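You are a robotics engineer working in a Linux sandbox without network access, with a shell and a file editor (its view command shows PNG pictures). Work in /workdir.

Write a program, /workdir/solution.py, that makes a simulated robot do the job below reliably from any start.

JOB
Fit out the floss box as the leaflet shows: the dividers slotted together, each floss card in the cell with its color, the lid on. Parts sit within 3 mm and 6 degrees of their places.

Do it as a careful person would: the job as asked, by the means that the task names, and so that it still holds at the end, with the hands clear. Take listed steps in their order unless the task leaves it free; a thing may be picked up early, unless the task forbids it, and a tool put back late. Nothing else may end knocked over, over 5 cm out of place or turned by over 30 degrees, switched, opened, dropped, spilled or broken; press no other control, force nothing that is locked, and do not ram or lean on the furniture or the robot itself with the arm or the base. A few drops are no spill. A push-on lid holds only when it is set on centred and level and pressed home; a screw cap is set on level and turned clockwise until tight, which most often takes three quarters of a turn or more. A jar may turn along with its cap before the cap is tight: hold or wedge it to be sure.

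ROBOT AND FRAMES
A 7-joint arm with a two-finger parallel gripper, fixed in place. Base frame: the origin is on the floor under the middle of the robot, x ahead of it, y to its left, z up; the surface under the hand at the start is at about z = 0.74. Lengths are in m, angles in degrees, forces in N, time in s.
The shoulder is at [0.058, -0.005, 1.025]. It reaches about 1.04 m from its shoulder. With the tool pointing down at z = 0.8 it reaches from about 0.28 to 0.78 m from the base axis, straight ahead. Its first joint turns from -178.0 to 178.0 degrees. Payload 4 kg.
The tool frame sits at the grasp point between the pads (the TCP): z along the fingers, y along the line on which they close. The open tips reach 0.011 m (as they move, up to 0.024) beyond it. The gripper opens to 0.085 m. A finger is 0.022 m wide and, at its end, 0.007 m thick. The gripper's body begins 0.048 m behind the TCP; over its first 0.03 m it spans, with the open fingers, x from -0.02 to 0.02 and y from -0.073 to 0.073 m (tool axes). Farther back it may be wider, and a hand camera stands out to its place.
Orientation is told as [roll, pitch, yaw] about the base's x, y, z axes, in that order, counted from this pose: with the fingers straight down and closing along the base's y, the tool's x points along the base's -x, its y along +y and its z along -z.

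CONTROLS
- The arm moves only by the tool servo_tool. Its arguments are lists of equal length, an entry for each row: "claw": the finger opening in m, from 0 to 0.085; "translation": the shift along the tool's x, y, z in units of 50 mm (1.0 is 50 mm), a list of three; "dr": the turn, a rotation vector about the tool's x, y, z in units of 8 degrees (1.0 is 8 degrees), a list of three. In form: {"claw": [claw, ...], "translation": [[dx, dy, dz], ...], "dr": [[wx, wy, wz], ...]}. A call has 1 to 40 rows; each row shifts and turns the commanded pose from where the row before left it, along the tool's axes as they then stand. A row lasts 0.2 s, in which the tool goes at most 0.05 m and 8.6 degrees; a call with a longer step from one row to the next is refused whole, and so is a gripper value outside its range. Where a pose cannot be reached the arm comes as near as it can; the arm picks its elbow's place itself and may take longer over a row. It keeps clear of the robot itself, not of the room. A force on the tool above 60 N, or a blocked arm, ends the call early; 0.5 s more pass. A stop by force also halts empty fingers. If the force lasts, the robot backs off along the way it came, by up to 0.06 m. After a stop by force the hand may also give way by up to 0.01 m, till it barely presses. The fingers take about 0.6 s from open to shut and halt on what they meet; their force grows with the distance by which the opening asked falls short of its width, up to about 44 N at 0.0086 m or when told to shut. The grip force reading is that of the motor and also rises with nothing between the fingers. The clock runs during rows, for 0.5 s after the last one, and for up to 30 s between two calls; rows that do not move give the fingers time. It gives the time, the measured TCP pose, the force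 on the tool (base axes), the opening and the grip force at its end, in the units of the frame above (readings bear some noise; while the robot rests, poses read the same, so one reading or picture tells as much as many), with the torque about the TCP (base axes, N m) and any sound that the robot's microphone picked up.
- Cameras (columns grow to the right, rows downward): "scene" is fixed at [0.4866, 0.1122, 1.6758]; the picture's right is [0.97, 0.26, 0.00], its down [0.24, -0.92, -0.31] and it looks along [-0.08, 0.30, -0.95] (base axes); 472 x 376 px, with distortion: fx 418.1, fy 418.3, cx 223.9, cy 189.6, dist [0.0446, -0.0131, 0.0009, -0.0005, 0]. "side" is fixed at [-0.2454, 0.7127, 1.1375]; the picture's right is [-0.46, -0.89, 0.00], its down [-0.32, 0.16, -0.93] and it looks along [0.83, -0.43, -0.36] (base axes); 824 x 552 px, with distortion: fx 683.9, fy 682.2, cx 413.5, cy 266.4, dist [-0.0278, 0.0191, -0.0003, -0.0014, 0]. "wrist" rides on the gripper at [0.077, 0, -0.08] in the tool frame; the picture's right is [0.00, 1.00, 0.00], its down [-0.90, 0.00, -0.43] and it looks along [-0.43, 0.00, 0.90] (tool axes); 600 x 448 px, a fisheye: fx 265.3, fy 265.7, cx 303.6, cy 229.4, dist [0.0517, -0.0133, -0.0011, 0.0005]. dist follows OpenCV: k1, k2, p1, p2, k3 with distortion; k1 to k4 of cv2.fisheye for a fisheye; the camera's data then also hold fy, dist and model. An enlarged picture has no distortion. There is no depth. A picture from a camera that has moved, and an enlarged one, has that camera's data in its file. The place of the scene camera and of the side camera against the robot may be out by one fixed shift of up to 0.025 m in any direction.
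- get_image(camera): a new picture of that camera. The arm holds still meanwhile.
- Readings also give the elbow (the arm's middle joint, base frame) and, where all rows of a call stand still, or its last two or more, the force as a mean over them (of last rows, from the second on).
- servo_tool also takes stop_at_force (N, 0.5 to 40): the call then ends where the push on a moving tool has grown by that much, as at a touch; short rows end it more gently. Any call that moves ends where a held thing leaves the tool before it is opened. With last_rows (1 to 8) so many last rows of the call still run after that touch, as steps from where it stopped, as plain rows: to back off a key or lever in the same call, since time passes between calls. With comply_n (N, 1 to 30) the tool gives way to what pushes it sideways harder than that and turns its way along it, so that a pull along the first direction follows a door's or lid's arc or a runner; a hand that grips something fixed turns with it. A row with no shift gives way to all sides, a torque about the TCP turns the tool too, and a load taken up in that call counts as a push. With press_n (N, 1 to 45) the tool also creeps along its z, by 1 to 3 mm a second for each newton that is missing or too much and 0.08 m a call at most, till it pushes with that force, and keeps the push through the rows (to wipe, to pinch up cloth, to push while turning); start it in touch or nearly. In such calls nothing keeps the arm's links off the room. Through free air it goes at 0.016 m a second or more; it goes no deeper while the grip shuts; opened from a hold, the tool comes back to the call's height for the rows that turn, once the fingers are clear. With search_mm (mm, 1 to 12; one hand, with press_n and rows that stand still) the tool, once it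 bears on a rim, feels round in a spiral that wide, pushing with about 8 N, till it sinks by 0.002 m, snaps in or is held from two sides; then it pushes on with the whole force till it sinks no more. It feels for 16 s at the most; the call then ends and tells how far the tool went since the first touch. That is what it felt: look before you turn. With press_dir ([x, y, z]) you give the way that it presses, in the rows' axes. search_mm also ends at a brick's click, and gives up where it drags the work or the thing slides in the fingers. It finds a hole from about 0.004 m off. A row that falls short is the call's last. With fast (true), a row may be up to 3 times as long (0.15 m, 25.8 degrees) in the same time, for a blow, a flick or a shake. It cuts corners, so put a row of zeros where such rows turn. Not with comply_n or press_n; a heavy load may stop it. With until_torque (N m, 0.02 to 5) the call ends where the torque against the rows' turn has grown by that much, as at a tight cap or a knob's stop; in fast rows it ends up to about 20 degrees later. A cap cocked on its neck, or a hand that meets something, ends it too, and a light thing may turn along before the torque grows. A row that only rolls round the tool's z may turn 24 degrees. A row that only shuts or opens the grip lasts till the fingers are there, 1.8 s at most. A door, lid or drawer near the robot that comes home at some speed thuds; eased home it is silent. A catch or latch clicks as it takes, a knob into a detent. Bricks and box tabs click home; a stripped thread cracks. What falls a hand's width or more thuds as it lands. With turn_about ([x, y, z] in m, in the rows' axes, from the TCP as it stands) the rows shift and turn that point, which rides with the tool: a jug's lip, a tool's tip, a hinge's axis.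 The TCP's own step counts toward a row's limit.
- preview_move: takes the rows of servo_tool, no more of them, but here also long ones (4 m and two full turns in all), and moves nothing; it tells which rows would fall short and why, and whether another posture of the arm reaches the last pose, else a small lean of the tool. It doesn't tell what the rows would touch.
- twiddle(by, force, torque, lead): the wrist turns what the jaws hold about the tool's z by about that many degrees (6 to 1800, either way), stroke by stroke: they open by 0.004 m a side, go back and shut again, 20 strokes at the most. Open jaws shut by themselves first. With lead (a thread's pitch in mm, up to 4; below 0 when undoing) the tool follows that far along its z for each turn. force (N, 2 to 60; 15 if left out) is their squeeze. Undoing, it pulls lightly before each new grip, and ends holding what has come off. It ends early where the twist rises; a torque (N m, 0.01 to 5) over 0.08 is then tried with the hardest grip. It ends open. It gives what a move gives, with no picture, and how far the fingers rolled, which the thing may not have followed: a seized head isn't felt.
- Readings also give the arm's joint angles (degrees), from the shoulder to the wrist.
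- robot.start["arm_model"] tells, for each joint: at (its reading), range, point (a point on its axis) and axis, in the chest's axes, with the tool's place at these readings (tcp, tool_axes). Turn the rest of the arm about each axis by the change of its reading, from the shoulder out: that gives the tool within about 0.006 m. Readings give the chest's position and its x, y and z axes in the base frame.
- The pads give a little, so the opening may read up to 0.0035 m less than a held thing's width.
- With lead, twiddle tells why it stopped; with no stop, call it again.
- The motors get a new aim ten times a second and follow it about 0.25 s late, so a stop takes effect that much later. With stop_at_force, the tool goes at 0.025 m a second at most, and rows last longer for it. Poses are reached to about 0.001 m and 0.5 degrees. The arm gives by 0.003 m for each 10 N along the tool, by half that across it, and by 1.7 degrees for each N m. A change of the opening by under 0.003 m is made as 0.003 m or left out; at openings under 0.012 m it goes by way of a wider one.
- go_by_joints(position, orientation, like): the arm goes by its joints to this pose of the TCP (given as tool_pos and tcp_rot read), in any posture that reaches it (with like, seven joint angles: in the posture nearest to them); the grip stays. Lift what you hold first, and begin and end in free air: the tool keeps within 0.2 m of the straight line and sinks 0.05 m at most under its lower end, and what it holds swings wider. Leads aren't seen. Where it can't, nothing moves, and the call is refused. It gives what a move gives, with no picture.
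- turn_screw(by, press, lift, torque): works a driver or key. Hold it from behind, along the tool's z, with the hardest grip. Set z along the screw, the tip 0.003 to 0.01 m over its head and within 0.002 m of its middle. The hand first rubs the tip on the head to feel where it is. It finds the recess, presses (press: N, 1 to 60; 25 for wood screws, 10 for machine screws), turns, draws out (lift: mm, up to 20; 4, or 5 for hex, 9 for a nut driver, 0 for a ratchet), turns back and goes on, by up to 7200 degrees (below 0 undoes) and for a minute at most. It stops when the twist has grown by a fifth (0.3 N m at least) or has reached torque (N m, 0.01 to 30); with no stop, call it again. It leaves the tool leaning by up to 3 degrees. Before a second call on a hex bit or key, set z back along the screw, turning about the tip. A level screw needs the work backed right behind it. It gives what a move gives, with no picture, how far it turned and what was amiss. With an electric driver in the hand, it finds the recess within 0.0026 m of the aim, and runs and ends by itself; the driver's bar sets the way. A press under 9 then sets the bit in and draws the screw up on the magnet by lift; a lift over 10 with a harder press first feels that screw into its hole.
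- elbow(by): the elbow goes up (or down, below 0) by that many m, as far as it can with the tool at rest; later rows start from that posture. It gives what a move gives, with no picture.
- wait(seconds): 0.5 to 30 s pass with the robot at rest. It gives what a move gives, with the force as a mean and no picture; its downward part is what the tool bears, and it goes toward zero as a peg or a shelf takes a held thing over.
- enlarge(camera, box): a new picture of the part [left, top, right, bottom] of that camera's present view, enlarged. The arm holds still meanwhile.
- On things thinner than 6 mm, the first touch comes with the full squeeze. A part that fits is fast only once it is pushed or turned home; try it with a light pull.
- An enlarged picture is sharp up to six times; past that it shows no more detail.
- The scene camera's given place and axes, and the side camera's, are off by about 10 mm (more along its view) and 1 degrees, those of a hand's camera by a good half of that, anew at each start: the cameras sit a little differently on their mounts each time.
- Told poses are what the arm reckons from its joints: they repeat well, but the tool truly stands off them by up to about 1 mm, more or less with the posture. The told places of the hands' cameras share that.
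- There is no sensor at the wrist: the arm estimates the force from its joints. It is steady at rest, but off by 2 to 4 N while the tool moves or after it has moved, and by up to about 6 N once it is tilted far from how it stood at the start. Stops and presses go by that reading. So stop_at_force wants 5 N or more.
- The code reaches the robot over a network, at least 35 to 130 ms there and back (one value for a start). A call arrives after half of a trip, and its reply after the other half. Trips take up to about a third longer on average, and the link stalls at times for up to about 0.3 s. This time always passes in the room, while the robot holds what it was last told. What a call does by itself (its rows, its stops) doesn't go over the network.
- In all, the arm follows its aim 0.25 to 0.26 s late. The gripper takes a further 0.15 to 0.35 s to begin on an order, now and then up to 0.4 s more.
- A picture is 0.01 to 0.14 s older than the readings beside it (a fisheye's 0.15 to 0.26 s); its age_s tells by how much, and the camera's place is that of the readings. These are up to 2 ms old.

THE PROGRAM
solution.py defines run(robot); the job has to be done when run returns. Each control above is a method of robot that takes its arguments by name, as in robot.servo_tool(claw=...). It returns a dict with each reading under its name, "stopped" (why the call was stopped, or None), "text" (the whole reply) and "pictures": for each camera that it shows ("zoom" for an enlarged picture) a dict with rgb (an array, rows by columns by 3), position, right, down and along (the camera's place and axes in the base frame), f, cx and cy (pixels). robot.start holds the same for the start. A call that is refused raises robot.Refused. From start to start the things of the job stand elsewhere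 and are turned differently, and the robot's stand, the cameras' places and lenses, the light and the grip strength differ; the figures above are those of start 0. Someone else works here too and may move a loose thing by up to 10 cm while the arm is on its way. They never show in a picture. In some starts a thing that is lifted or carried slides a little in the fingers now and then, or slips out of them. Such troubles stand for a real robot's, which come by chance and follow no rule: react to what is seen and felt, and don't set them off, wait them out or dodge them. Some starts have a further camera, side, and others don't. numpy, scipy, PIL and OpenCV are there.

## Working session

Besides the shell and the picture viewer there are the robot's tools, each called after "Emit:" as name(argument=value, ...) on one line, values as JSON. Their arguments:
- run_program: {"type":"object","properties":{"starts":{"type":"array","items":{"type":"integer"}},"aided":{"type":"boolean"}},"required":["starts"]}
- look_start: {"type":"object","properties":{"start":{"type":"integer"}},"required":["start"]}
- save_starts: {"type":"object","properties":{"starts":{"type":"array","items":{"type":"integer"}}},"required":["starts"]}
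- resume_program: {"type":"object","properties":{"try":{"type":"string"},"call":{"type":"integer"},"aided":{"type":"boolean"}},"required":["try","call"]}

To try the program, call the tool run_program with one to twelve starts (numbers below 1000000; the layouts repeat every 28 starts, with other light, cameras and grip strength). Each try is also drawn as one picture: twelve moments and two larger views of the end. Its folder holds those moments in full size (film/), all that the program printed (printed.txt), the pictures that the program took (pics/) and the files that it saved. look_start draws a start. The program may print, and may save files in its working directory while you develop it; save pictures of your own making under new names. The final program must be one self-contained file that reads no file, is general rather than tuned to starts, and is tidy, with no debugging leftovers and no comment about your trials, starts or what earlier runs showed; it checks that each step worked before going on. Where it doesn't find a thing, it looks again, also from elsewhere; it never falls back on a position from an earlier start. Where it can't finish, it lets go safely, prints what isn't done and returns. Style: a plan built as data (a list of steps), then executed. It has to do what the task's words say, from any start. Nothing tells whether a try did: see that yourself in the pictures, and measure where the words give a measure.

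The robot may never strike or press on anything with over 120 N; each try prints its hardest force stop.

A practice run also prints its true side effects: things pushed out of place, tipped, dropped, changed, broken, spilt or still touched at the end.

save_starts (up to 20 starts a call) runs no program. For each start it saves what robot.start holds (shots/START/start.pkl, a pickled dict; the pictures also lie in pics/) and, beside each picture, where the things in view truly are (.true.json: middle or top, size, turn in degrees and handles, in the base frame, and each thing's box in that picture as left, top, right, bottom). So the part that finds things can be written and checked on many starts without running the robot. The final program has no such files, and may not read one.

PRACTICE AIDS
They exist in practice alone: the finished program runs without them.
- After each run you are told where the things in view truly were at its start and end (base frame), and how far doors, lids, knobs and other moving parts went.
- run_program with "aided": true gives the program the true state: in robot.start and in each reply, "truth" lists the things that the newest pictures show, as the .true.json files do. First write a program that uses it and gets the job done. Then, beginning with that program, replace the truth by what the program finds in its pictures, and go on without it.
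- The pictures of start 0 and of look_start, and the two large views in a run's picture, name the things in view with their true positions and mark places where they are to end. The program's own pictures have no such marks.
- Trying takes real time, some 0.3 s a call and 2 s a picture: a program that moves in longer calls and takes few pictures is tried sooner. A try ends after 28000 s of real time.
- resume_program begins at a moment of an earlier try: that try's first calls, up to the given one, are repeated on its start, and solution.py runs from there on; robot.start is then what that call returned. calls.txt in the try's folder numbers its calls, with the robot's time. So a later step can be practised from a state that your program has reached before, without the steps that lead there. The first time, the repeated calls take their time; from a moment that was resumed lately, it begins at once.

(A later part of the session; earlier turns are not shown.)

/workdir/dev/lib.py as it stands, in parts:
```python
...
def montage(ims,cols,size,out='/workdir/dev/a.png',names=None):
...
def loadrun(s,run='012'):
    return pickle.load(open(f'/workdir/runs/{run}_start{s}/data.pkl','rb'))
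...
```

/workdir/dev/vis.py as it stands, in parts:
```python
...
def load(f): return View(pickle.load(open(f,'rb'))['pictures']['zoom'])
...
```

```bash
cd /workdir && ls && wc -l src/*.py dev/*.py && cat src/a_base.py
```

```text
dev
pics
runs
shots
solution.py
src
start0
  255 src/a_base.py
  124 src/b_shapes.py
  180 src/c_fit.py
   74 dev/aided.py
   32 dev/arm.py
   57 dev/base.py
   25 dev/collect1.py
   12 dev/g3.py
   13 dev/g4.py
   57 dev/geo1.py
   18 dev/geo2.py
   43 dev/geo3.py
   27 dev/lib.py
   19 dev/m1.py
   15 dev/mont.py
    8 dev/reach.py
   11 dev/show.py
   15 dev/t1.py
   17 dev/t2.py
   16 dev/t3.py
   10 dev/t4.py
   11 dev/t5.py
   15 dev/t6.py
   22 dev/t7.py
   52 dev/vis.py
 1128 total
"""Fit out the floss box: comb strips, tab dividers, floss cards, lid.

Lengths are in mm and angles in degrees; a pose is a 4 x 4 matrix in the base frame.
"""
import itertools

import cv2
import numpy as np
from scipy.optimize import least_squares, linear_sum_assignment
from scipy.spatial.transform import Rotation

inv = np.linalg.inv
norm = np.linalg.norm


class Trouble(Exception):
    """A step cannot be finished."""


# ---------------------------------------------------------------- poses

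def pose(at=(0, 0, 0), turn=(0, 0, 0)):
    """Pose(s) from a place and a rotation vector in degrees."""
    at, turn = np.broadcast_arrays(np.asarray(at, float), np.asarray(turn, float))
    out = np.zeros(at.shape[:-1] + (4, 4))
    out[..., :3, :3] = Rotation.from_rotvec(np.radians(turn)).as_matrix()
    out[..., :3, 3] = at
    out[..., 3, 3] = 1
    return out


def level(x, y, z, yaw=0.0):
    return pose((x, y, z), (0, 0, yaw))


def carry(frame, points):
    return points @ np.swapaxes(frame[..., :3, :3], -1, -2) + frame[..., None, :3, 3]


def turn_of(frame):
    return np.degrees(Rotation.from_matrix(frame[..., :3, :3]).as_rotvec())


def yaw_of(frame):
    return np.degrees(np.arctan2(frame[1, 0] - frame[0, 1], frame[0, 0] + frame[1, 1]))


def tilt_of(frame):
    return np.degrees(np.arccos(np.clip(frame[..., 2, 2], -1, 1)))


def raised(frame, by):
    return level(0, 0, by) @ frame


def wrap(angle, middle=0.0, period=360.0):
    return (angle - middle + period / 2) % period - period / 2 + middle


DOWN = pose(turn=(0, 180, 0))
HALF_TURN = level(0, 0, 0, 180)


# ---------------------------------------------------------------- arm

class Arm:
    """Straight moves of the tool, in poses."""

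    def __init__(self, robot):
        self.robot = robot
        self.reading = robot.start
        self.aim = self.tool
        self.claw = self.width
        model = robot.start["arm_model"]
        shoulder, elbow, wrist = 1000 * np.array(model["point"])[[1, 3, 5]]
        self.shoulder = shoulder + np.multiply(robot.start["chest position"], 1000)
        self.span = norm(elbow - shoulder) + norm(wrist - elbow) - 12
        self.hand = norm(np.multiply(model["tcp"], 1000) - wrist)

    @property
    def tool(self):
        frame = level(*np.multiply(self.reading["tool_pos"], 1000))
        frame[:3, :3] = Rotation.from_euler("xyz", self.reading["tcp_rot"], degrees=True).as_matrix()
        return frame @ DOWN

    @property
    def width(self):
        return 1000 * self.reading["gripper_width"]

    def easy_yaw(self, at):
        """The yaw at which the last joint is in the middle of its range: camera away from the robot."""
        return np.degrees(np.arctan2(at[1] - self.shoulder[1], at[0] - self.shoulder[0])) - 180

    def reaches(self, frame):
        return norm(frame[:3, 3] - self.hand * frame[:3, 2] - self.shoulder) < self.span

    def split(self, frame):
        """A tool pose as place, lean from the vertical and wrist turn from the easy yaw."""
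        axis = np.cross((0, 0, -1), frame[:3, 2])
        lean = axis / max(norm(axis), 1e-9) * (180 - tilt_of(frame))
        yaw = yaw_of(pose(turn=-lean) @ frame @ DOWN)
        return np.r_[frame[:3, 3], lean, wrap(yaw - self.easy_yaw(frame[:3, 3]))]

    def join(self, parts):
        return pose(parts[:3], parts[3:6]) @ level(0, 0, 0, parts[6] + self.easy_yaw(parts[:3])) @ DOWN

    def rows(self, start, goals, step):
        """Rows of servo_tool that lead from start through the goals."""
        frames = [start]
        for goal in goals:
            a, b = self.split(frames[-1]), self.split(goal)
            turning = norm(b[3:6] - a[3:6]) + abs(b[6] - a[6]) + norm(b[:2] - a[:2]) / 8
            count = int(np.ceil(max(1, norm(b[:3] - a[:3]) / step, turning / 7.5)))
            frames += [self.join(a + (b - a) * (k + 1) / count) for k in range(count)]
        steps = inv(np.array(frames[:-1])) @ np.array(frames[1:])
        return (steps[:, :3, 3] / 50).tolist(), (turn_of(steps) / 8).tolist()

    def move(self, *goals, claw=None, step=35.0, rest=2, **options):
        """Go through the goals; returns why the arm stopped early, or None."""
        self.claw = self.claw if claw is None else claw
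        shifts, turns = self.rows(self.aim, goals, step) if goals else ([], [])
        shifts, turns = shifts + [[0, 0, 0]] * rest, turns + [[0, 0, 0]] * rest
        for k in range(0, len(shifts), 40):
            self.reading = self.robot.servo_tool(claw=[self.claw / 1000] * len(shifts[k:k + 40]),
                                                 translation=shifts[k:k + 40], dr=turns[k:k + 40], **options)
            if self.reading["stopped"]:
                self.aim = self.tool
                return self.reading["stopped"]
        self.aim = goals[-1] if goals else self.aim
        miss = inv(self.aim) @ self.tool
        if norm(miss[:3, 3]) > 2.5 or norm(turn_of(miss)) > 1.5:
            self.aim = self.tool
            return "fell short"
        return None

    def grip(self, claw):
        self.move(claw=claw, rest=1)
        return self.width


# ---------------------------------------------------------------- pictures

class View:
    """A picture with the pose of its camera."""

    def __init__(self, picture, frame=None):
        self.rgb = picture["rgb"]
        self.lens = {key: value for key, value in picture.items() if key != "rgb"}
        self.frame = level(*np.multiply(picture["position"], 1000))
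        axes = np.column_stack([picture["right"], picture["down"], picture["along"]])
        self.frame[:3, :3] = Rotation.from_matrix(axes).as_matrix()
        self.cache = {}

    def pixels(self, points):
        lens = self.lens
        x, y, z = np.moveaxis((points - self.frame[:3, 3]) @ self.frame[:3, :3], -1, 0)
        if lens.get("model") == "fisheye":
            off = np.hypot(x, y) + 1e-9
            angle = np.arctan2(off, z)
            gain = angle * np.polyval(np.r_[lens["dist"][::-1], 1], angle ** 2) / off
        else:
            gain = 1 / np.maximum(z, 1e-3)
            if "dist" in lens:
                square = np.minimum((x * x + y * y) * gain ** 2, 2)
                gain = gain * (1 + lens["dist"][0] * square + lens["dist"][1] * square ** 2)
        return np.stack([lens["f"] * x * gain + lens["cx"], lens.get("fy", lens["f"]) * y * gain + lens["cy"]], -1)

    def plan(self, middle, half, grain):
        """The picture laid onto the level plane through middle; also gives each cell's place."""
        ticks = np.arange(-half, half + 1, grain)
        places = np.stack(np.broadcast_arrays(ticks[None], ticks[:, None], 0.0), -1) + middle
        uv = self.pixels(places).astype(np.float32)
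        return cv2.remap(self.rgb, uv[..., 0], uv[..., 1], cv2.INTER_LINEAR), places

    def grain(self, at):
        """The width of a pixel at a place."""
        return abs((at - self.frame[:3, 3]) @ self.frame[:3, 2]) / self.lens["f"]

    def shows(self, uv, margin=4):
        return ((uv > margin) & (uv < np.array(self.rgb.shape[1::-1]) - 1 - margin)).all(-1)

    def tones(self, faint):
        """The picture over its local brightness; for the clear lid its violet tinge is brought out."""
        if faint not in self.cache:
            tones = cv2.GaussianBlur(self.rgb.astype(np.float32), (0, 0), 1.5 if faint else 0.8)
            tones /= cv2.GaussianBlur(tones.mean(2), (0, 0), 20)[..., None] + 25
            self.cache[faint] = tones @ np.float32([[.7, 2.5, 0], [.7, -5, 0], [.7, 2.5, 0]]) if faint else tones
        return self.cache[faint]

    def edges(self, faint, slack):
        """For each of WAYS directions: how strong an edge of that direction lies within slack pixels."""
        if (faint, None) not in self.cache:
            dx, dy = (cv2.Sobel(self.tones(faint), cv2.CV_32F, *d) / 8 for d in ((1, 0), (0, 1)))
            xx, yy, xy = (dx * dx).sum(2), (dy * dy).sum(2), (dx * dy).sum(2)
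            angle, size = np.arctan2(2 * xy, xx - yy) / 2, np.sqrt(xx + yy)
            ridge = cv2.Canny(*((5000 * size * f(angle)).astype(np.int16) for f in (np.cos, np.sin)), 60, 100,
                              L2gradient=True) > 0
            rows, columns = np.nonzero(ridge)
            off = wrap(np.degrees(angle[ridge]) - 180 / WAYS * np.arange(WAYS)[:, None], period=180)
            maps = np.zeros((WAYS,) + ridge.shape, np.uint8)
            maps[:, rows, columns] = 255 * size[ridge] / (size[ridge] + 0.03) * np.clip(1.6 - abs(off) / 18, 0, 1)
            self.cache[faint, None] = maps
        if (faint, slack) not in self.cache:
            disc = cv2.getStructuringElement(cv2.MORPH_ELLIPSE, (2 * slack + 1,) * 2)
            self.cache[faint, slack] = np.array([cv2.GaussianBlur(cv2.dilate(m, disc), (0, 0), 0.3 + 0.6 * slack)
                                                 for m in self.cache[faint, None]])
        return self.cache[faint, slack]


WAYS = 12


def sample(image, uv):
    uv = np.atleast_3d(uv).astype(np.float32) if uv.ndim == 3 else uv[None].astype(np.float32)
    return cv2.remap(image, uv[..., 0], uv[..., 1], cv2.INTER_LINEAR, borderMode=cv2.BORDER_REPLICATE)


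class Eye:
    """The wrist camera. Its mount is corrected once it has been measured."""

    def __init__(self, arm):
        self.arm = arm
        self.lens = View(arm.robot.start["pictures"]["wrist"])
        self.told = inv(arm.tool) @ self.lens.frame
        self.mount = self.told.copy()

    def view(self, picture):
        view = View(picture)
        view.tool, view.width = self.arm.tool, self.arm.width
        view.tool[:3, :3] = view.frame[:3, :3] @ self.told[:3, :3].T
        view.frame = view.tool @ self.mount
        return view

    def wide(self):
        return self.view(self.arm.robot.get_image(camera="wrist")["pictures"]["wrist"])

    def zoom(self, at, radius):
        """An enlarged picture of the ball of that radius round a place."""
        self.lens.frame = self.arm.tool @ self.mount
        rows, columns = self.lens.rgb.shape[:2]
        half = np.clip(self.lens.lens["f"] * np.arctan(radius / norm(at - self.lens.frame[:3, 3])), 45, 150)
        u, v = np.clip(self.lens.pixels(np.asarray(at, float)), half, (columns - half, rows - half))
        box = [int(round(c)) for c in (u - half, v - half, u + half, v + half)]
        return self.view(self.arm.robot.enlarge(camera="wrist", box=box)["pictures"]["zoom"])

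    def stand(self, at, distance, turn=0.0, lean=25.0, swing=0.0, ahead=12.0):
        """A reachable tool pose that shows a place from that distance, ahead of the picture's middle."""
        for extra in range(0, 60, 4):
            frame = level(*at, self.arm.easy_yaw(at)) @ pose(turn=(0, lean + extra, 0)) @ pose(turn=(swing, 0, 0))
            camera = frame @ level(0, 0, 0, turn) @ DOWN @ pose(turn=turn_of(self.mount))
            sight = camera[:3, :3] @ (0, -np.sin(np.radians(ahead)), np.cos(np.radians(ahead)))
            camera[:3, 3] -= distance * sight
            if self.arm.reaches(camera @ inv(self.mount)):
                break
        return camera @ inv(self.mount)
```

```bash
cd /workdir && cat src/b_shapes.py src/c_fit.py && cat dev/lib.py
```

```text
# ---------------------------------------------------------------- shapes

def block(x, y, z):
    """A block from its three ranges; a single number stands for minus to plus that."""
    return np.array([sorted(r) if np.ndim(r) else (-r, r) for r in (x, y, z)], float).T


def loop(corners):
    return list(zip(corners, corners[1:] + corners[:1]))


def ring(x, y, z):
    (x0, y0, _), (x1, y1, _) = block(x, y, 0)
    return loop([(x0, y0, z), (x1, y0, z), (x1, y1, z), (x0, y1, z)])


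def outline(half, y=0.0):
    """The edges round a plate, from the (x, z) corners of its right half."""
    return loop([(x, y, z) for x, z in half + [(-x, z) for x, z in half[::-1]]])


def plate(half, thick):
    across = [((s * x, -thick / 2, z), (s * x, thick / 2, z)) for x, z in half for s in (1, -1)]
    return outline(half, thick / 2) + outline(half, -thick / 2) + across


def dots(edges, spacing):
    """Points along edges, with the edges' directions."""
    points, ways = [], []
    for a, b in np.array(edges, float):
        length = norm(b - a)
        count = round(length / spacing + 0.2)
        points += [a + (b - a) * (0.5 + 0.9 * ((k + 0.5) / count - 0.5)) for k in range(count)]
        ways += [(b - a) / length] * count
    return np.array(points), np.array(ways)


def screened(points, eye, blocks):
    """Which points lie behind one of the blocks."""
    ray = eye - points
    ray = np.where(abs(ray) < 1e-9, 1e-9, ray)[:, None]
    near, far = (blocks[:, 0] + 0.2 - points[:, None]) / ray, (blocks[:, 1] - 0.2 - points[:, None]) / ray
    enter, leave = np.minimum(near, far).max(2), np.maximum(near, far).min(2)
    return ((leave > np.maximum(enter, 0)) & (enter < 1)).any(1)


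class Shape:
    """What a thing fills (blocks), its edges, and a few points on them for a first search."""

    def __init__(self, blocks, edges=None, rough=None, spacing=1.5, faint=False):
        self.blocks, self.faint = np.array(blocks), faint
        self.low, self.high = self.blocks[:, 0].min(0), self.blocks[:, 1].max(0)
        self.middle = (self.low + self.high) / 2
        if edges:
            self.points, self.ways = dots(edges, spacing)
            self.rough = dots(rough or edges, 4 * spacing)

    def seen(self, frame, view, others):
        points = carry(frame, self.points)
        keep = view.shows(view.pixels(points))
        for shape, place in [(self, frame), (hand_shape(view.width), view.tool)] + list(others):
            if not shape.faint:
                local = carry(inv(place), np.vstack([points[keep], view.frame[:3, 3]]))
                keep[keep] = ~screened(local[:-1], local[-1], shape.blocks)
        return keep


def tip_of(claw):
    """How far the fingertips stand beyond the TCP at an opening."""
    return 24 - 57.15 + np.sqrt(57.15 ** 2 - (claw / 2 - 5.9) ** 2)


def hand_shape(claw):
    gap, tip = claw / 2, tip_of(claw)
    finger = [(11, 0, 7, 0, 38), (7.5, 7, 11.5, 6.5, 11.5), (7.5, 7, 15, 11.5, 26), (14, 7, 24, 26, 48)]
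    blocks = [block(x, (s * (gap + y0), s * (gap + y1)), (tip - z0, tip - z1))
              for x, y0, y1, z0, z1 in finger for s in (1, -1)]
    return Shape(blocks + [block(20, 52 + gap / 2, (-78, tip - 48)), block(45, 52 + gap / 2, (-220, -78))])


COMB_HALF = [(41.5, 0), (42.5, 1), (42.5, 24)] + [
    corner for x in (25.5, 8.5) for corner in
    ((x + 3.7, 24), (x + 2.5, 22), (x + 2.5, 11.5), (x - 2.5, 11.5), (x - 2.5, 22), (x - 3.7, 24))]
COMB = Shape([block(42.5, 2, (0, 11.5))] + [block(x, 2, (11.5, 24)) for x in
                                            ((-42.5, -28), (-23, -11), (-6, 6), (11, 23), (28, 42.5))],
             plate(COMB_HALF, 4), outline(COMB_HALF))

DIVIDER_HALF = [(6.3, 0), (7.5, 2), (7.5, 12.5), (12.5, 12.5), (12.5, 2), (13.7, 0), (51.5, 0), (52.5, 1), (52.5, 24),
                (10, 24), (10, 35), (7, 38)]
DIVIDER = Shape([block(52.5, 2, (12.5, 24)), block(10, 2, (24, 35)), block(7, 2, (35, 38))] +
                [block(x, 2, (0, 12.5)) for x in ((-52.5, -12.5), (-7.5, 7.5), (12.5, 52.5))],
                plate(DIVIDER_HALF, 4), outline(DIVIDER_HALF))

FLANGES = [[(16.2, z), (19, z + 2.2), (19, z + 5.3), (16.2, z + 7.5)] for z in (0, 33.5)]
FLOSS_SIDES = [((x, 0, 9), (x, 0, 32)) for x in (-15.5, 15.5)]
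CARD = Shape([block(18, .75, z) for z in ((0, 7.5), (33.5, 41))] + [block(19, .75, z) for z in ((2, 5.5), (35.5, 39))] +
             [block(15.3, 1.5, (7.5, 33.5)), block(11, 3.7, (8.5, 32.5))],
             plate(FLANGES[0], 1.5) + plate(FLANGES[1], 1.5),
             outline(FLANGES[0]) + outline(FLANGES[1]) + FLOSS_SIDES, spacing=1.1)

COLOURS = {"red": (165, 40, 50), "orange": (225, 110, 50), "yellow": (225, 185, 55), "green": (65, 130, 60),
           "teal": (30, 115, 115), "blue": (45, 65, 145), "purple": (120, 70, 160), "pink": (235, 145, 175),
           "grey": (145, 140, 145), "black": (50, 47, 50)}
CELLS = {name: (side * (17 * (k % 5) - 34), side * 32.5)
         for k, name in enumerate(COLOURS) for side in [1 if k < 5 else -1]}
WALLS = ([block(x, 57.5, (0, 23.5)) for x in ((-46.5, -40.5), (40.5, 46.5))] +
         [block(46.5, y, (0, 23.5)) for y in ((-57.5, -53), (53, 57.5))] +
         [block(x, 61, (0, 14)) for x in ((-50, -46), (46, 50))] +
         [block(50, y, (0, 14)) for y in ((-61, -57), (57, 61))] + [block(50, 61, (-5, 0))])
PATCHES = [edge for x, y in CELLS.values() for edge in ring((x - 6, x + 6), (y - 18, y + 18), 0)]
BOX_FLOOR = Shape(WALLS, PATCHES, spacing=2)
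BOX = Shape(WALLS, PATCHES + ring(45.8, 56.8, 24) + ring(46.5, 57.5, 23.3) + ring(41.2, 53.7, 24) +
            ring(40.5, 53, 23.3) + ring(50, 61, 13.4), spacing=3)


def circle(radius, z):
    return loop([(radius * np.cos(a), radius * np.sin(a), z) for a in np.arange(20) * np.pi / 10])


KNOB_COLOUR, MAT_COLOUR = (130, 60, 170), (60, 125, 90)
LID = Shape([block(50, 61, (0, 31)), block(9, 9, (31, 51))],
            ring(49.6, 60.6, 30.6) + ring(50, 61, 0) + circle(8, 50), spacing=2, faint=True)


# ---------------------------------------------------------------- fitting shapes to pictures

def match(shape, frames, view, slack, points, ways):
    """For each of many poses: how well the points lie on the picture's edges, within slack mm."""
    maps = view.edges(shape.faint, int(np.clip(round(slack / view.grain(frames[0, :3, 3])), 1, 14)))
    scores = []
    for chunk in np.array_split(frames, 1 + len(frames) * len(points) // 300000):
        uv, ahead = np.split(view.pixels(carry(chunk, np.vstack([points, points + ways]))), 2, axis=1)
        way = np.arctan2(ahead[..., 0] - uv[..., 0], uv[..., 1] - ahead[..., 1]) * (WAYS / np.pi)
        inside = view.shows(uv)
        u, v = np.moveaxis(np.where(inside[..., None], uv + 0.5, 0).astype(int), -1, 0)
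        scores.append(np.where(inside, maps[np.round(way).astype(int) % WAYS, v, u], 50).sum(1) / 255)
    return np.concatenate(scores)


def nudged(shape, frame, by):
    """The pose shifted along and turned about the shape's own axes, at its middle."""
    return frame @ pose(shape.middle + by[..., :3], by[..., 3:]) @ pose(-shape.middle)


def edge_offsets(view, faint, points, ways, reach):
    """Where the strongest edge lies across each point, to a fraction of a pixel."""
    uv = view.pixels(points)
    along = view.pixels(points + 0.1 * ways) - uv
    along /= norm(along, axis=1, keepdims=True) + 1e-9
    across = along[:, ::-1] * (-1, 1)
    ticks = np.arange(-reach - 1, reach + 1.01, 0.5)
    line = uv[:, None] + across[:, None] * ticks[:, None]
    profile = sum(sample(view.tones(faint), line + k * along[:, None]) for k in (-2, -1, 0, 1, 2)) / 5
    slope = norm(profile[:, 2:] - profile[:, :-2], axis=2)
    best = slope[:, 1:-1].argmax(1) + 1
    a, b, c = (slope[np.arange(len(best)), best + k] for k in (-1, 0, 1))
    offset = ticks[best + 1] + 0.25 * (a - c) / np.minimum(a - 2 * b + c, -1e-9)
    weight = ((b >= a) & (b >= c) & (b > 0.015)) * b / (b + 0.03)
    return uv + across * offset[:, None], across, weight


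def edges_found(shape, frame, view, reach, others=()):
    keep = shape.seen(frame, view, others)
    keep[0] |= not keep.any()
    points = shape.points[keep]
    return points, *edge_offsets(view, shape.faint, carry(frame, points), shape.ways[keep] @ frame[:3, :3].T, reach)


def fit(shape, frame, views, spread, others=(), rounds=4, tries=500):
    """The pose near frame that suits the pictures best, and the share of its edges that are found (0 to 1).

    spread tells how far it may be off: along and about the shape's own axes.
    """
    spread, by = np.asarray(spread, float), np.zeros(6)
    sway = max(spread[:3].max(), np.radians(spread[3:].max()) * norm(shape.high - shape.low) / 3)
    rng = np.random.default_rng(0)
    crowd = by[None]
    for k in range(rounds):
        scale = 0.5 ** k
        keeps = [np.flatnonzero(shape.seen(nudged(shape, frame, by), view, others)) for view in views]
        keeps = [keep[::1 + len(keep) // 130] for keep in keeps]
        crowd = np.vstack([crowd, crowd[rng.integers(len(crowd), size=tries)] +
                           rng.uniform(-1, 1, (tries, 6)) * spread * scale])
        frames = nudged(shape, frame, crowd)
        score = sum(match(shape, frames, view, sway * scale / 4, shape.points[keep], shape.ways[keep])
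                    for view, keep in zip(views, keeps)) / max(1, sum(map(len, keeps)))
        crowd = crowd[np.argsort(0.01 * ((crowd / np.maximum(spread, 1e-9)) ** 2).sum(1) - score)[:12]]
        by = crowd[0]
    for reach in (3, 2, 1.5):
        found = [(view, *edges_found(shape, nudged(shape, frame, by), view, reach, others)) for view in views]
        weight = np.concatenate([f[4] for f in found])
        for _ in range(2):
            frames = nudged(shape, frame, by + np.vstack([np.zeros(6), 0.01 * np.eye(6)]))
            misses = np.hstack([((view.pixels(carry(frames, points)) - uv) * across).sum(2)
                                for view, points, uv, across, _ in found])
            slopes = (misses[1:] - misses[0]) / 0.01
            pull = slopes * weight / (1 + (misses[0] / (0.4 * reach)) ** 2)
            prior = 10 / np.maximum(spread, 1e-4) ** 2
            by = by - np.linalg.solve(pull @ slopes.T + np.diag(prior), pull @ misses[0] + prior * by)
    return nudged(shape, frame, by), float((np.minimum(1, 1.5 * weight) * (abs(misses[0]) < 1.3)).mean())


def hues(rgb):
    """Colours as unit vectors of hue, shortened where they are grey."""
    rgb = np.asarray(rgb, np.float32)
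    chroma = rgb @ np.float32([[1, 0], [-.5, .866], [-.5, -.866]]) / (rgb.max(-1, keepdims=True) + 20)
    return chroma / np.maximum(norm(chroma, axis=-1, keepdims=True), 0.2)


def box_guesses(view, middle, half):
    """Level poses at which the picture shows the pattern of the cells' colours, best first."""
    image, places = view.plan(middle, half, 2.0)
    colour = cv2.GaussianBlur(hues(image), (0, 0), 1.0)
    wanted = hues(list(COLOURS.values()))
    likeness = [np.exp(-((colour - w) ** 2).sum(2) / 0.2) for w in wanted]
    guesses = []
    for yaw in range(0, 360, 5):
        score = 0
        for like, (x, y) in zip(likeness, CELLS.values()):
            for dx, dy, _ in carry(level(0, 0, 0, yaw), np.array([(x, y + d, 0) for d in (-10, 0, 10)])):
                score = score + np.roll(like, (-round(dy / 2), -round(dx / 2)), (0, 1))
        best = np.unravel_index(score.argmax(), score.shape)
        guesses.append((score[best] / 30, level(*places[best], yaw)))
    return sorted(guesses, key=lambda guess: -guess[0])


def solve_mount(mount, views, boxes):
    """The camera's mount and the box's pose that explain views from several sides; also the worst misfit."""
    found = [edges_found(BOX_FLOOR, box, view, 1.5) for view, box in zip(views, boxes)]

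    def misses(x):
        slips = x[10:].reshape(-1, 3)
        out = [x[:3] / 10, x[3:6], 12 * slips.ravel()]
        for view, slip, (points, uv, across, weight) in zip(views, slips, found):
            view.frame = view.tool @ mount @ pose(x[:3], x[3:6])
            out.append(((view.pixels(carry(level(*x[6:10]), points) + slip) - uv) * across).sum(1) * weight)
        return np.concatenate(out)

    start = np.r_[np.zeros(6), boxes[0][:3, 3], yaw_of(boxes[0]), np.zeros(3 * len(views))]
    x = least_squares(misses, least_squares(misses, start).x, loss="soft_l1").x
    return mount @ pose(x[:3], x[3:6]), level(*x[6:10]), abs(x[10:]).max()


def tray_guesses(view, middle, half):
    """Rectangles of cool felt on the warm table, best first: (contrast, pose, half sizes)."""
    image, places = view.plan(middle, half, 2.0)
    red, _, blue = np.moveaxis(image.astype(np.float32), -1, 0)
    warmth = np.minimum((red - blue) / (red + blue + 20), 0.25)
    warmth[hues(image) @ hues(MAT_COLOUR) > 0.8] = 0.25
    centre, sides, guesses = (len(image) - 1) / 2, (66, 71), []
    for yaw in np.arange(0, 180, 1.5):
        turned = cv2.warpAffine(warmth, cv2.getRotationMatrix2D((centre, centre), yaw, 1), warmth.shape)
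        rims = []
        for axis, side in zip((1, 0), sides):
            strip = cv2.blur(turned, (2, 110) if axis else (110, 2))
            step = np.minimum(np.roll(strip, -2, axis) - np.roll(strip, 2, axis), 0.12)
            rims += [(axis, side, step), (axis, -side, np.minimum(-step, 0.12))]
        score = sum(np.roll(cv2.dilate(step, np.ones((1, 9) if axis else (9, 1))), -side, axis)
                    for axis, side, step in rims)
        for _ in range(2):
            cell = np.unravel_index(score.argmax(), score.shape)
            ends = [cell[axis] + side - 6 + np.roll(step, 6 - side - cell[axis], axis).take(cell[1 - axis], 1 - axis)[:13].argmax()
                    for axis, side, step in rims]
            (x1, x0), (y1, y0) = 2.0 * (np.reshape(ends, (2, 2)) - centre)
            guesses.append((score[cell] / 4, level(*middle, yaw) @ level((x0 + x1) / 2, (y0 + y1) / 2, 0),
                            ((x1 - x0) / 2, (y1 - y0) / 2)))
            cv2.circle(score, cell[::-1], 100, 0, -1)
    return apart(guesses, 200)


def apart(guesses, distance):
    """Guesses (score, pose, ...) by falling score, without those that lie near a better one."""
    kept = []
    for guess in sorted(guesses, key=lambda guess: -guess[0]):
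        if all(norm(guess[1][:3, 3] - other[1][:3, 3]) > distance for other in kept):
            kept.append(guess)
    return kept


def grid(frame, halves, step, turns):
    """Poses over a block of places round frame, each with all the given turns."""
    ticks = [np.arange(-(h // step), h // step + 1) * step for h in halves]
    places = pose(np.stack(np.meshgrid(*ticks), -1).reshape(-1, 3))
    return (frame @ places[:, None] @ np.asarray(turns)[None]).reshape(-1, 4, 4)


def hunt(shape, frames, views, spread, count, distance, others=()):
    """Fit the shape at the most promising of many poses: (share of edges found, pose), best first."""
    score = sum(match(shape, frames, view, 2.5, *shape.rough) for view in views)
    best = np.argsort(-score)[:400 * count]
    seeds = apart(zip(score[best], frames[best]), distance)[:count]
    return apart([fit(shape, seed, views, spread, others)[::-1] for _, seed in seeds], distance)


def colour_at(points, views):
    return np.median(np.vstack([sample(view.rgb, view.pixels(points))[0] for view in views]), 0)


def likeness(points, views, colour):
    """For each point: how near its hue is to a colour, in the view where it is least so."""
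    rgb = [view.rgb[v, u] for view in views for u, v in [np.clip(view.pixels(points), 0, 447 if "dist" in view.lens else 599).astype(int).T]]
    return (hues(rgb) @ hues(colour)).min(0)
import glob,pickle,sys,time
src=''.join(open(f).read() for f in sorted(glob.glob('/workdir/src/*.py')))
exec(compile(src,'core','exec'))
np.set_printoptions(precision=2,suppress=True,linewidth=160)
def montage(ims,cols,size,out='/workdir/dev/a.png',names=None):
    o=[]
    for i,im in enumerate(ims):
        if im.ndim==2: im=np.dstack([np.clip(im*(255 if im.max()<=1.5 else 1),0,255).astype(np.uint8)]*3)
        k=size/max(im.shape[:2]); im=cv2.resize(im[:,:,::-1],None,fx=k,fy=k,interpolation=cv2.INTER_AREA if k<1 else cv2.INTER_CUBIC)
        c=np.zeros((size,size,3),np.uint8); c[:im.shape[0],:im.shape[1]]=im[:size,:size]
        if names: cv2.putText(c,str(names[i]),(3,14),0,0.45,(0,255,255),1)
        o.append(c)
    while len(o)%cols: o.append(o[0]*0)
    cv2.imwrite(out,np.vstack([np.hstack(o[i:i+cols]) for i in range(0,len(o),cols)]))
def loadview(e,mount):
    v=View.__new__(View); v.rgb=e['rgb']; v.lens=e['lens']; v.tool=e['tool']; v.width=e['width']; v.frame=v.tool@mount; v.cache={}; return v
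def loadrun(s,run='012'):
    return pickle.load(open(f'/workdir/runs/{run}_start{s}/data.pkl','rb'))
S12=[2,3,4,5,6,7,8,10,13,17,22,25]
def overlay(v,items,k=1,im=None):
    im=cv2.resize(v.rgb,None,fx=k,fy=k,interpolation=cv2.INTER_CUBIC) if im is None else im
    for it in items:
        sh,T=it[:2]; col=it[2] if len(it)>2 else (255,0,255)
        keep=sh.seen(T,v,it[3] if len(it)>3 else [])
        for u in (v.pixels(carry(T,sh.points[keep]))+.5)*k-.5:
            if abs(u).max()<5000: cv2.circle(im,(int(u[0]*16),int(u[1]*16)),12,col,-1,cv2.LINE_AA,4)
    return im
```

```bash
cd /workdir && cat dev/collect1.py && cat dev/t6.py dev/t7.py && cat dev/aided.py && cat dev/show.py
```

```text
import pickle
def run(robot):
    a=Arm(robot); e=Eye(a); truth=robot.start['truth']; data={'truth':truth,'told':e.told}
    by=lambda n:np.array([t['centre'] for t in truth if t['name'] in n])*1000
    B=by(['floss box'])[0]; B[2]=755
    def go(T,**kw):
        s=a.move(T,**kw)
        if s: print(s,T[:3,3])
    def keep(n,v): data[n]=dict(rgb=v.rgb,lens=v.lens,tool=v.tool,width=v.width); return v
    go(e.stand(B,380,lean=25,ahead=5),claw=85); v=keep('over',e.wide())
    C=by(['floss card']); c=(C.max(0)+C.min(0))/2; c[2]=750
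    D=by(['comb strip','tab divider']); d=D.mean(0)+[50,50,0]; d[2]=750
    im,P=v.plan(d+[0,0,45],170,2); h=cv2.cvtColor(im,cv2.COLOR_RGB2HSV); m=(h[...,0]>128)&(h[...,0]<150)&(h[...,1]>110)
    n,lab,st,ce=cv2.connectedComponentsWithStats(m.astype(np.uint8)); L=P[lab==1+st[1:,4].argmax()].mean(0); L[2]=775
    for k,(dy,lean) in enumerate([(0,0),(-75,0),(75,0),(0,25)]):
        go(e.stand(B,190,turn=dy,lean=lean)); keep(f'box{k}',e.zoom(B,85))
    go(raised(a.aim,20),claw=0,rest=5); keep('fing',e.zoom(carry(a.tool,np.array([[10,0,15.]]))[0],22))
    for n,p in(('c',c),('d',d)):
        for k,s in enumerate((-13,13)):
            go(e.stand(p,330,swing=s,lean=15),claw=85); keep(f'{n}{k}',e.zoom(p,175))
    for k,(s,l) in enumerate([(-22,20),(22,20),(0,35)]):
        go(e.stand(L,220,swing=s,lean=l)); keep(f'l{k}',e.zoom(L,95))
    data['L']=L
    pickle.dump(data,open('data.pkl','wb'))
exec(open('/workdir/dev/lib.py').read())
cal=pickle.load(open('dev/cal.pkl','rb'))
ims=[]
for s in S12:
    if s==3: continue
    d=loadrun(s); M,Bx=cal[s]; z=Bx[2,3]+1.6
    v=loadview(d['over'],M); t=time.time(); g=tray_guesses(v,Bx[:3,3]+[0,0,1.6],440)
    print(s,[(round(float(a),3),T[:2,3].round(),round(yaw_of(T),1),np.round(h)) for a,T,h in g[:2]],round(float(g[2][0]),3),round(time.time()-t,1))
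    for _,T,h in g[:2]:
        n='c' if T[1,3]>Bx[1,3] else 'd'; V=[loadview(d[n+k],M) for k in '01']
        F=grid(T,(*h,0),2.5,[level(0,0,0,0),level(0,0,0,90)]); im=V[0].rgb.copy()
        for sh,name,cnt in((CARD,'floss card',10),(COMB,'comb strip',2),(DIVIDER,'tab divider',4)):
            t=time.time(); r=hunt(sh,F,V,(3,3,1,0,0,3),cnt+4,12)
            tr=np.array([x['centre'][:2] for x in d['truth'] if x['name']==name])*1000
            print('   ',n,name[-4:],' '.join(f"{q:.2f}"+(f"({e:.1f})" if e<6 else '') for q,P in r for e in [norm(tr-P[:2,3],axis=1).min()]),round(time.time()-t,1))
exec(open('/workdir/dev/lib.py').read())
cal=pickle.load(open('dev/cal.pkl','rb'))
names=['red','orange','yellow','green','teal','black','grey','pink','purple']
C={}
for s in S12:
    if s==3: continue
    d=loadrun(s); M,Bx=cal[s]; z=Bx[2,3]+1.6
    v=loadview(d['over'],M); g=tray_guesses(v,Bx[:3,3]+[0,0,1.6],440)
    felt=colour_at(np.vstack([grid(T,(120,130,0),15,[np.eye(4)])[:,:3,3] for _,T,h in g[:2]]),[v]); felt=felt/felt.mean()
    out=[]
    V=[loadview(d['d'+k],M) for k in '01']
    for name,sh,pts in(('comb strip',COMB,[(x,0,24) for x in(-35,-17,0,17,35)]),('tab divider',DIVIDER,[(x,0,24) for x in(-45,-30,-17,17,30,45)])):
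        t=[x for x in d['truth'] if x['name']==name][0]; T,q=fit(sh,level(*np.multiply(t['centre'][:2],1000),z,45),V,(2,2,1,0,0,2))
        out.append(colour_at(carry(T,np.array(pts,float)),V)/felt)
    V=[loadview(d['c'+k],M) for k in '01']
    for n,t in zip(names,[x for x in d['truth'] if x['name']=='floss card']):
        T,q=fit(CARD,level(*np.multiply(t['centre'][:2],1000),z,45),V,(2,2,1,0,0,2))
        v=max(V,key=lambda v:abs((inv(T)@v.frame)[1,3])); side=np.sign((inv(T)@v.frame)[1,3])
        C.setdefault(n,[]).append(colour_at(carry(T,np.array([(x,3.3*side,zz) for x in(-8,-4,0,4,8) for zz in (14,18,22,26)])),[v])/felt)
    print(s,felt,out[0].round(),out[1].round(),hues(out[0]),hues(out[1]))
for n in C:
    a=np.array(C[n]); h=hues(a); print(n,np.median(a,0).round(),'hue',np.round(np.degrees(np.arctan2(h[:,1],h[:,0]))).astype(int),'sat',np.round((a.max(1)-a.min(1))/a.max(1),1),'val',a.max(1).astype(int))
import numpy as np, cv2, pickle, math
from scipy.spatial.transform import Rotation as Rot
R0=np.diag([-1.,1.,-1.])
def rot_of(rpy): return Rot.from_euler('xyz',rpy,degrees=True).as_matrix()@R0
class Arm:
    def __init__(s,robot):
        s.r=robot; s.last=robot.start; s.claw=85; s.cp=s.p; s.ca=np.array(s.last['tcp_rot'],float); s.log=open('log.txt','w')
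    @property
    def p(s): return np.array(s.last['tool_pos'],float)*1000
    @property
    def R(s): return rot_of(s.last['tcp_rot'])
    def say(s,*a): print(*a,file=s.log,flush=True)
    def move(s,p=None,a=None,claw=None,step=35,hold=0,**kw):
        p=s.cp if p is None else np.array(p,float); a=s.ca if a is None else np.array(a,float)
        if claw is not None: s.claw=claw
        n=int(max(1,np.ceil(np.linalg.norm(p-s.cp)/step),np.ceil(np.linalg.norm(a-s.ca)/8)))
        T=[];D=[];Rc=rot_of(s.ca)
        for i in range(n):
            Rn=rot_of(s.ca+(a-s.ca)*(i+1)/n)
            T.append((Rc.T@(p-s.cp)/n/50).tolist()); D.append((np.degrees(Rot.from_matrix(Rc.T@Rn).as_rotvec())/8).tolist()); Rc=Rn
        T+=[[0,0,0]]*hold; D+=[[0,0,0]]*hold
        s.last=s.r.servo_tool(claw=[s.claw/1000]*len(T),translation=T,dr=D,**kw); s.cp,s.ca=p,a
        ea=(np.array(s.last['tcp_rot'])-a+180)%360-180
        s.say('move',np.round(p,1),np.round(a,1),'err',np.round((s.p-p),1),np.round(ea,1),s.last['wrist_force'],s.last['gripper_width'],s.last['gripper_force'],s.last['time'],s.last['stopped'] or '',s.last.get('sound',''))
        if s.last['stopped']: s.cp=s.p; s.ca=a+ea
        elif hold: s.cp=s.cp+(s.p-p)*0.5; s.ca=a+ea*0.5
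        return s.last
    def zoom(s,name,box):
        r=s.r.enlarge(camera='wrist',box=box); r['pose']=(s.p,s.R); r['width']=s.last['gripper_width']
        pickle.dump(r,open(name+'.pkl','wb')); return r['truth']
def near(truth,name,p): return min((t for t in truth if t['name']==name),key=lambda t:np.linalg.norm(np.array(t['centre'])*1000-p))
def wrap(y,lo=-200): return (y-lo)%180+lo
def run(robot):
    a=Arm(robot); truth=robot.start['truth']
    a.say([ (t['name'],t['centre']) for t in truth])
    W=[190,110,420,340]
    by=lambda n:[t for t in truth if t['name']==n]
    box=by('floss box')[0]; B=np.array(box['centre'])*1000
    a.move([B[0],B[1],900],[0,0,-135],claw=16,hold=2); a.zoom('box',W)
    cards=by('floss card')
    plan=[('comb',t,0,y,24,8) for t,y in zip(by('comb strip'),(10,-10))]+[('div',t,x,0,38,6.5) for t,x in zip(by('tab divider'),(-25.5,-8.5,8.5,25.5))]
    plan+=[('card',t,x,y,41,6.8) for t,(x,y) in zip(cards,[(-34,32.5),(-17,32.5),(0,32.5),(17,32.5),(34,32.5),(-34,-32.5),(-17,-32.5),(0,-32.5),(17,-32.5)])]
    for k,(kind,t,bx,byy,H,depth) in enumerate(plan):
        a.say('=====',k,kind)
        c=np.array(t['centre'])*1000; yaw=wrap(t['yaw']+(0 if kind=='comb' else 90)); top=750+H; z=top-depth+24
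        if np.hypot(c[0]-60,c[1])>705: a.say('far'); continue
        a.move([c[0],c[1],845],[0,0,yaw],claw=16,hold=2); tr=a.zoom(f'{k}_pre',W)
        t2=near(tr,t['name'],c)
        if np.linalg.norm(np.array(t2['centre'])*1000-c)>3: a.say('EVENT part moved',t2)
        a.move([c[0],c[1],z+5],hold=1,step=15); a.move([c[0],c[1],z],hold=1); a.move(claw=0); p0=a.p; tr=a.zoom(f'{k}_grip',W)
        rel=lambda tr:(lambda t:(np.round(a.R.T@(np.array(t['centre'])*1000-a.p),1),t['yaw'],t['tilt']))(near(tr,t['name'],a.p-[0,0,30]))
        r0=rel(tr)
        zc=795+H+24-depth
        lost=False
        r=a.move([c[0],c[1],zc],step=15); lost|=bool(r['stopped'])
        def target(tr):
            box=near(tr,'floss box',B); y=np.radians(box['yaw']); q=np.array(box['centre'])[:2]*1000+np.array([[np.cos(y),-np.sin(y)],[np.sin(y),np.cos(y)]])@[bx,byy]
            return q,wrap(box['yaw']+(0 if kind=='comb' else 90)),box
        q,yw,b1=target(tr)
        if not lost: r=a.move([q[0],q[1],zc],[0,0,yw],hold=2); lost|=bool(r['stopped'])
        tr=a.zoom(f'{k}_held',W)
        if lost: a.say('EVENT lost',kind,rel(tr),near(tr,t['name'],a.p)); a.move([a.cp[0],a.cp[1],880],claw=16); continue
        r1=rel(tr); a.say('rel',r0,r1)
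        if np.linalg.norm(r1[0]-r0[0])>1.5 or r1[2]>1: a.say('EVENT slid',kind,r0,r1)
        q,yw,b2=target(tr)
        if np.linalg.norm(np.array(b2['centre'])-np.array(b1['centre']))>0.003: a.say('EVENT box moved',b1,b2)
        off=r1[0]-r0[0] if np.linalg.norm(r1[0]-r0[0])>1.5 else np.zeros(3)
        q=q-(a.R@off)[:2]; zs=748.5+H+24-depth+off[2]
        a.move([q[0],q[1],zs+28],[0,0,yw],hold=2,step=10); a.zoom(f'{k}_hover',W)
        r=a.move([q[0],q[1],zs+0.3],step=4,stop_at_force=7,hold=1)
        if r['stopped']: a.say('EVENT blocked',kind,round(a.p[2]-zs,1))
        a.move(claw=9); a.move([a.cp[0],a.cp[1],a.cp[2]+12],step=5); a.move([a.cp[0],a.cp[1],845],hold=2,step=15)
        tr=a.zoom(f'{k}_after',W); e=near(tr,t['name'],np.r_[q,765]); box=near(tr,'floss box',B); y=np.radians(box['yaw'])
        a.say('RESULT',kind,np.round(np.array([[np.cos(y),np.sin(y)],[-np.sin(y),np.cos(y)]])@(np.array(e['centre'])-box['centre'])[:2]*1000-[bx,byy],1),e['foot_top_z'],e['yaw']-box['yaw'],e['tilt'],box['centre'],box['yaw'])
import sys,pickle,cv2,numpy as np
out=sys.argv[1]; cols=int(sys.argv[2]); size=int(sys.argv[3]); ims=[]
for f in sys.argv[4:]:
    if f.endswith('.pkl'):
        d=pickle.load(open(f,'rb')); p=d['pictures'] if 'pictures' in d else {'z':d}; im=list(p.values())[0]['rgb'][:,:,::-1].copy()
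    else: im=cv2.imread(f)
    k=size/max(im.shape[:2]); im=cv2.resize(im,None,fx=k,fy=k,interpolation=cv2.INTER_AREA if k<1 else cv2.INTER_CUBIC)
    c=np.zeros((size,size,3),np.uint8); c[:im.shape[0],:im.shape[1]]=im[:size,:size]
    cv2.putText(c,f.split('/')[-1][:-4],(3,14),0,0.45,(0,255,255),1); ims.append(c)
while len(ims)%cols: ims.append(ims[0]*0)
cv2.imwrite(out,np.vstack([np.hstack(ims[i:i+cols]) for i in range(0,len(ims),cols)]))
```

View /workdir/start0/pics/000_scene.png

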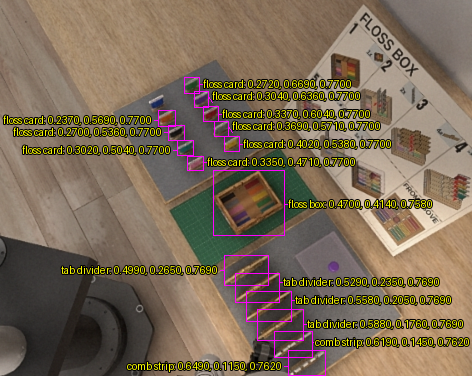

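View /workdir/start0/pics/000_wrist.png

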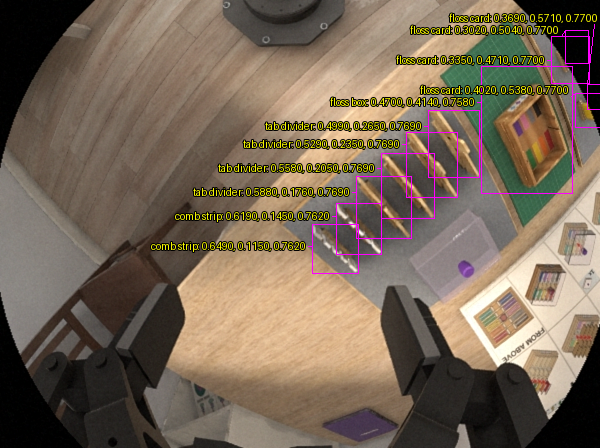

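```bash
cd /workdir && cat > dev/t8.py <<'EOF'
exec(open('/workdir/dev/lib.py').read())
cal=pickle.load(open('dev/cal.pkl','rb'))
ims=[]
for s in (2,4):
    d=loadrun(s); M,Bx=cal[s]
    for k in '012': ims.append(d['l'+k]['rgb'])
montage(ims,3,520)
EOF
python dev/t8.py
```

```text
(no output)
```

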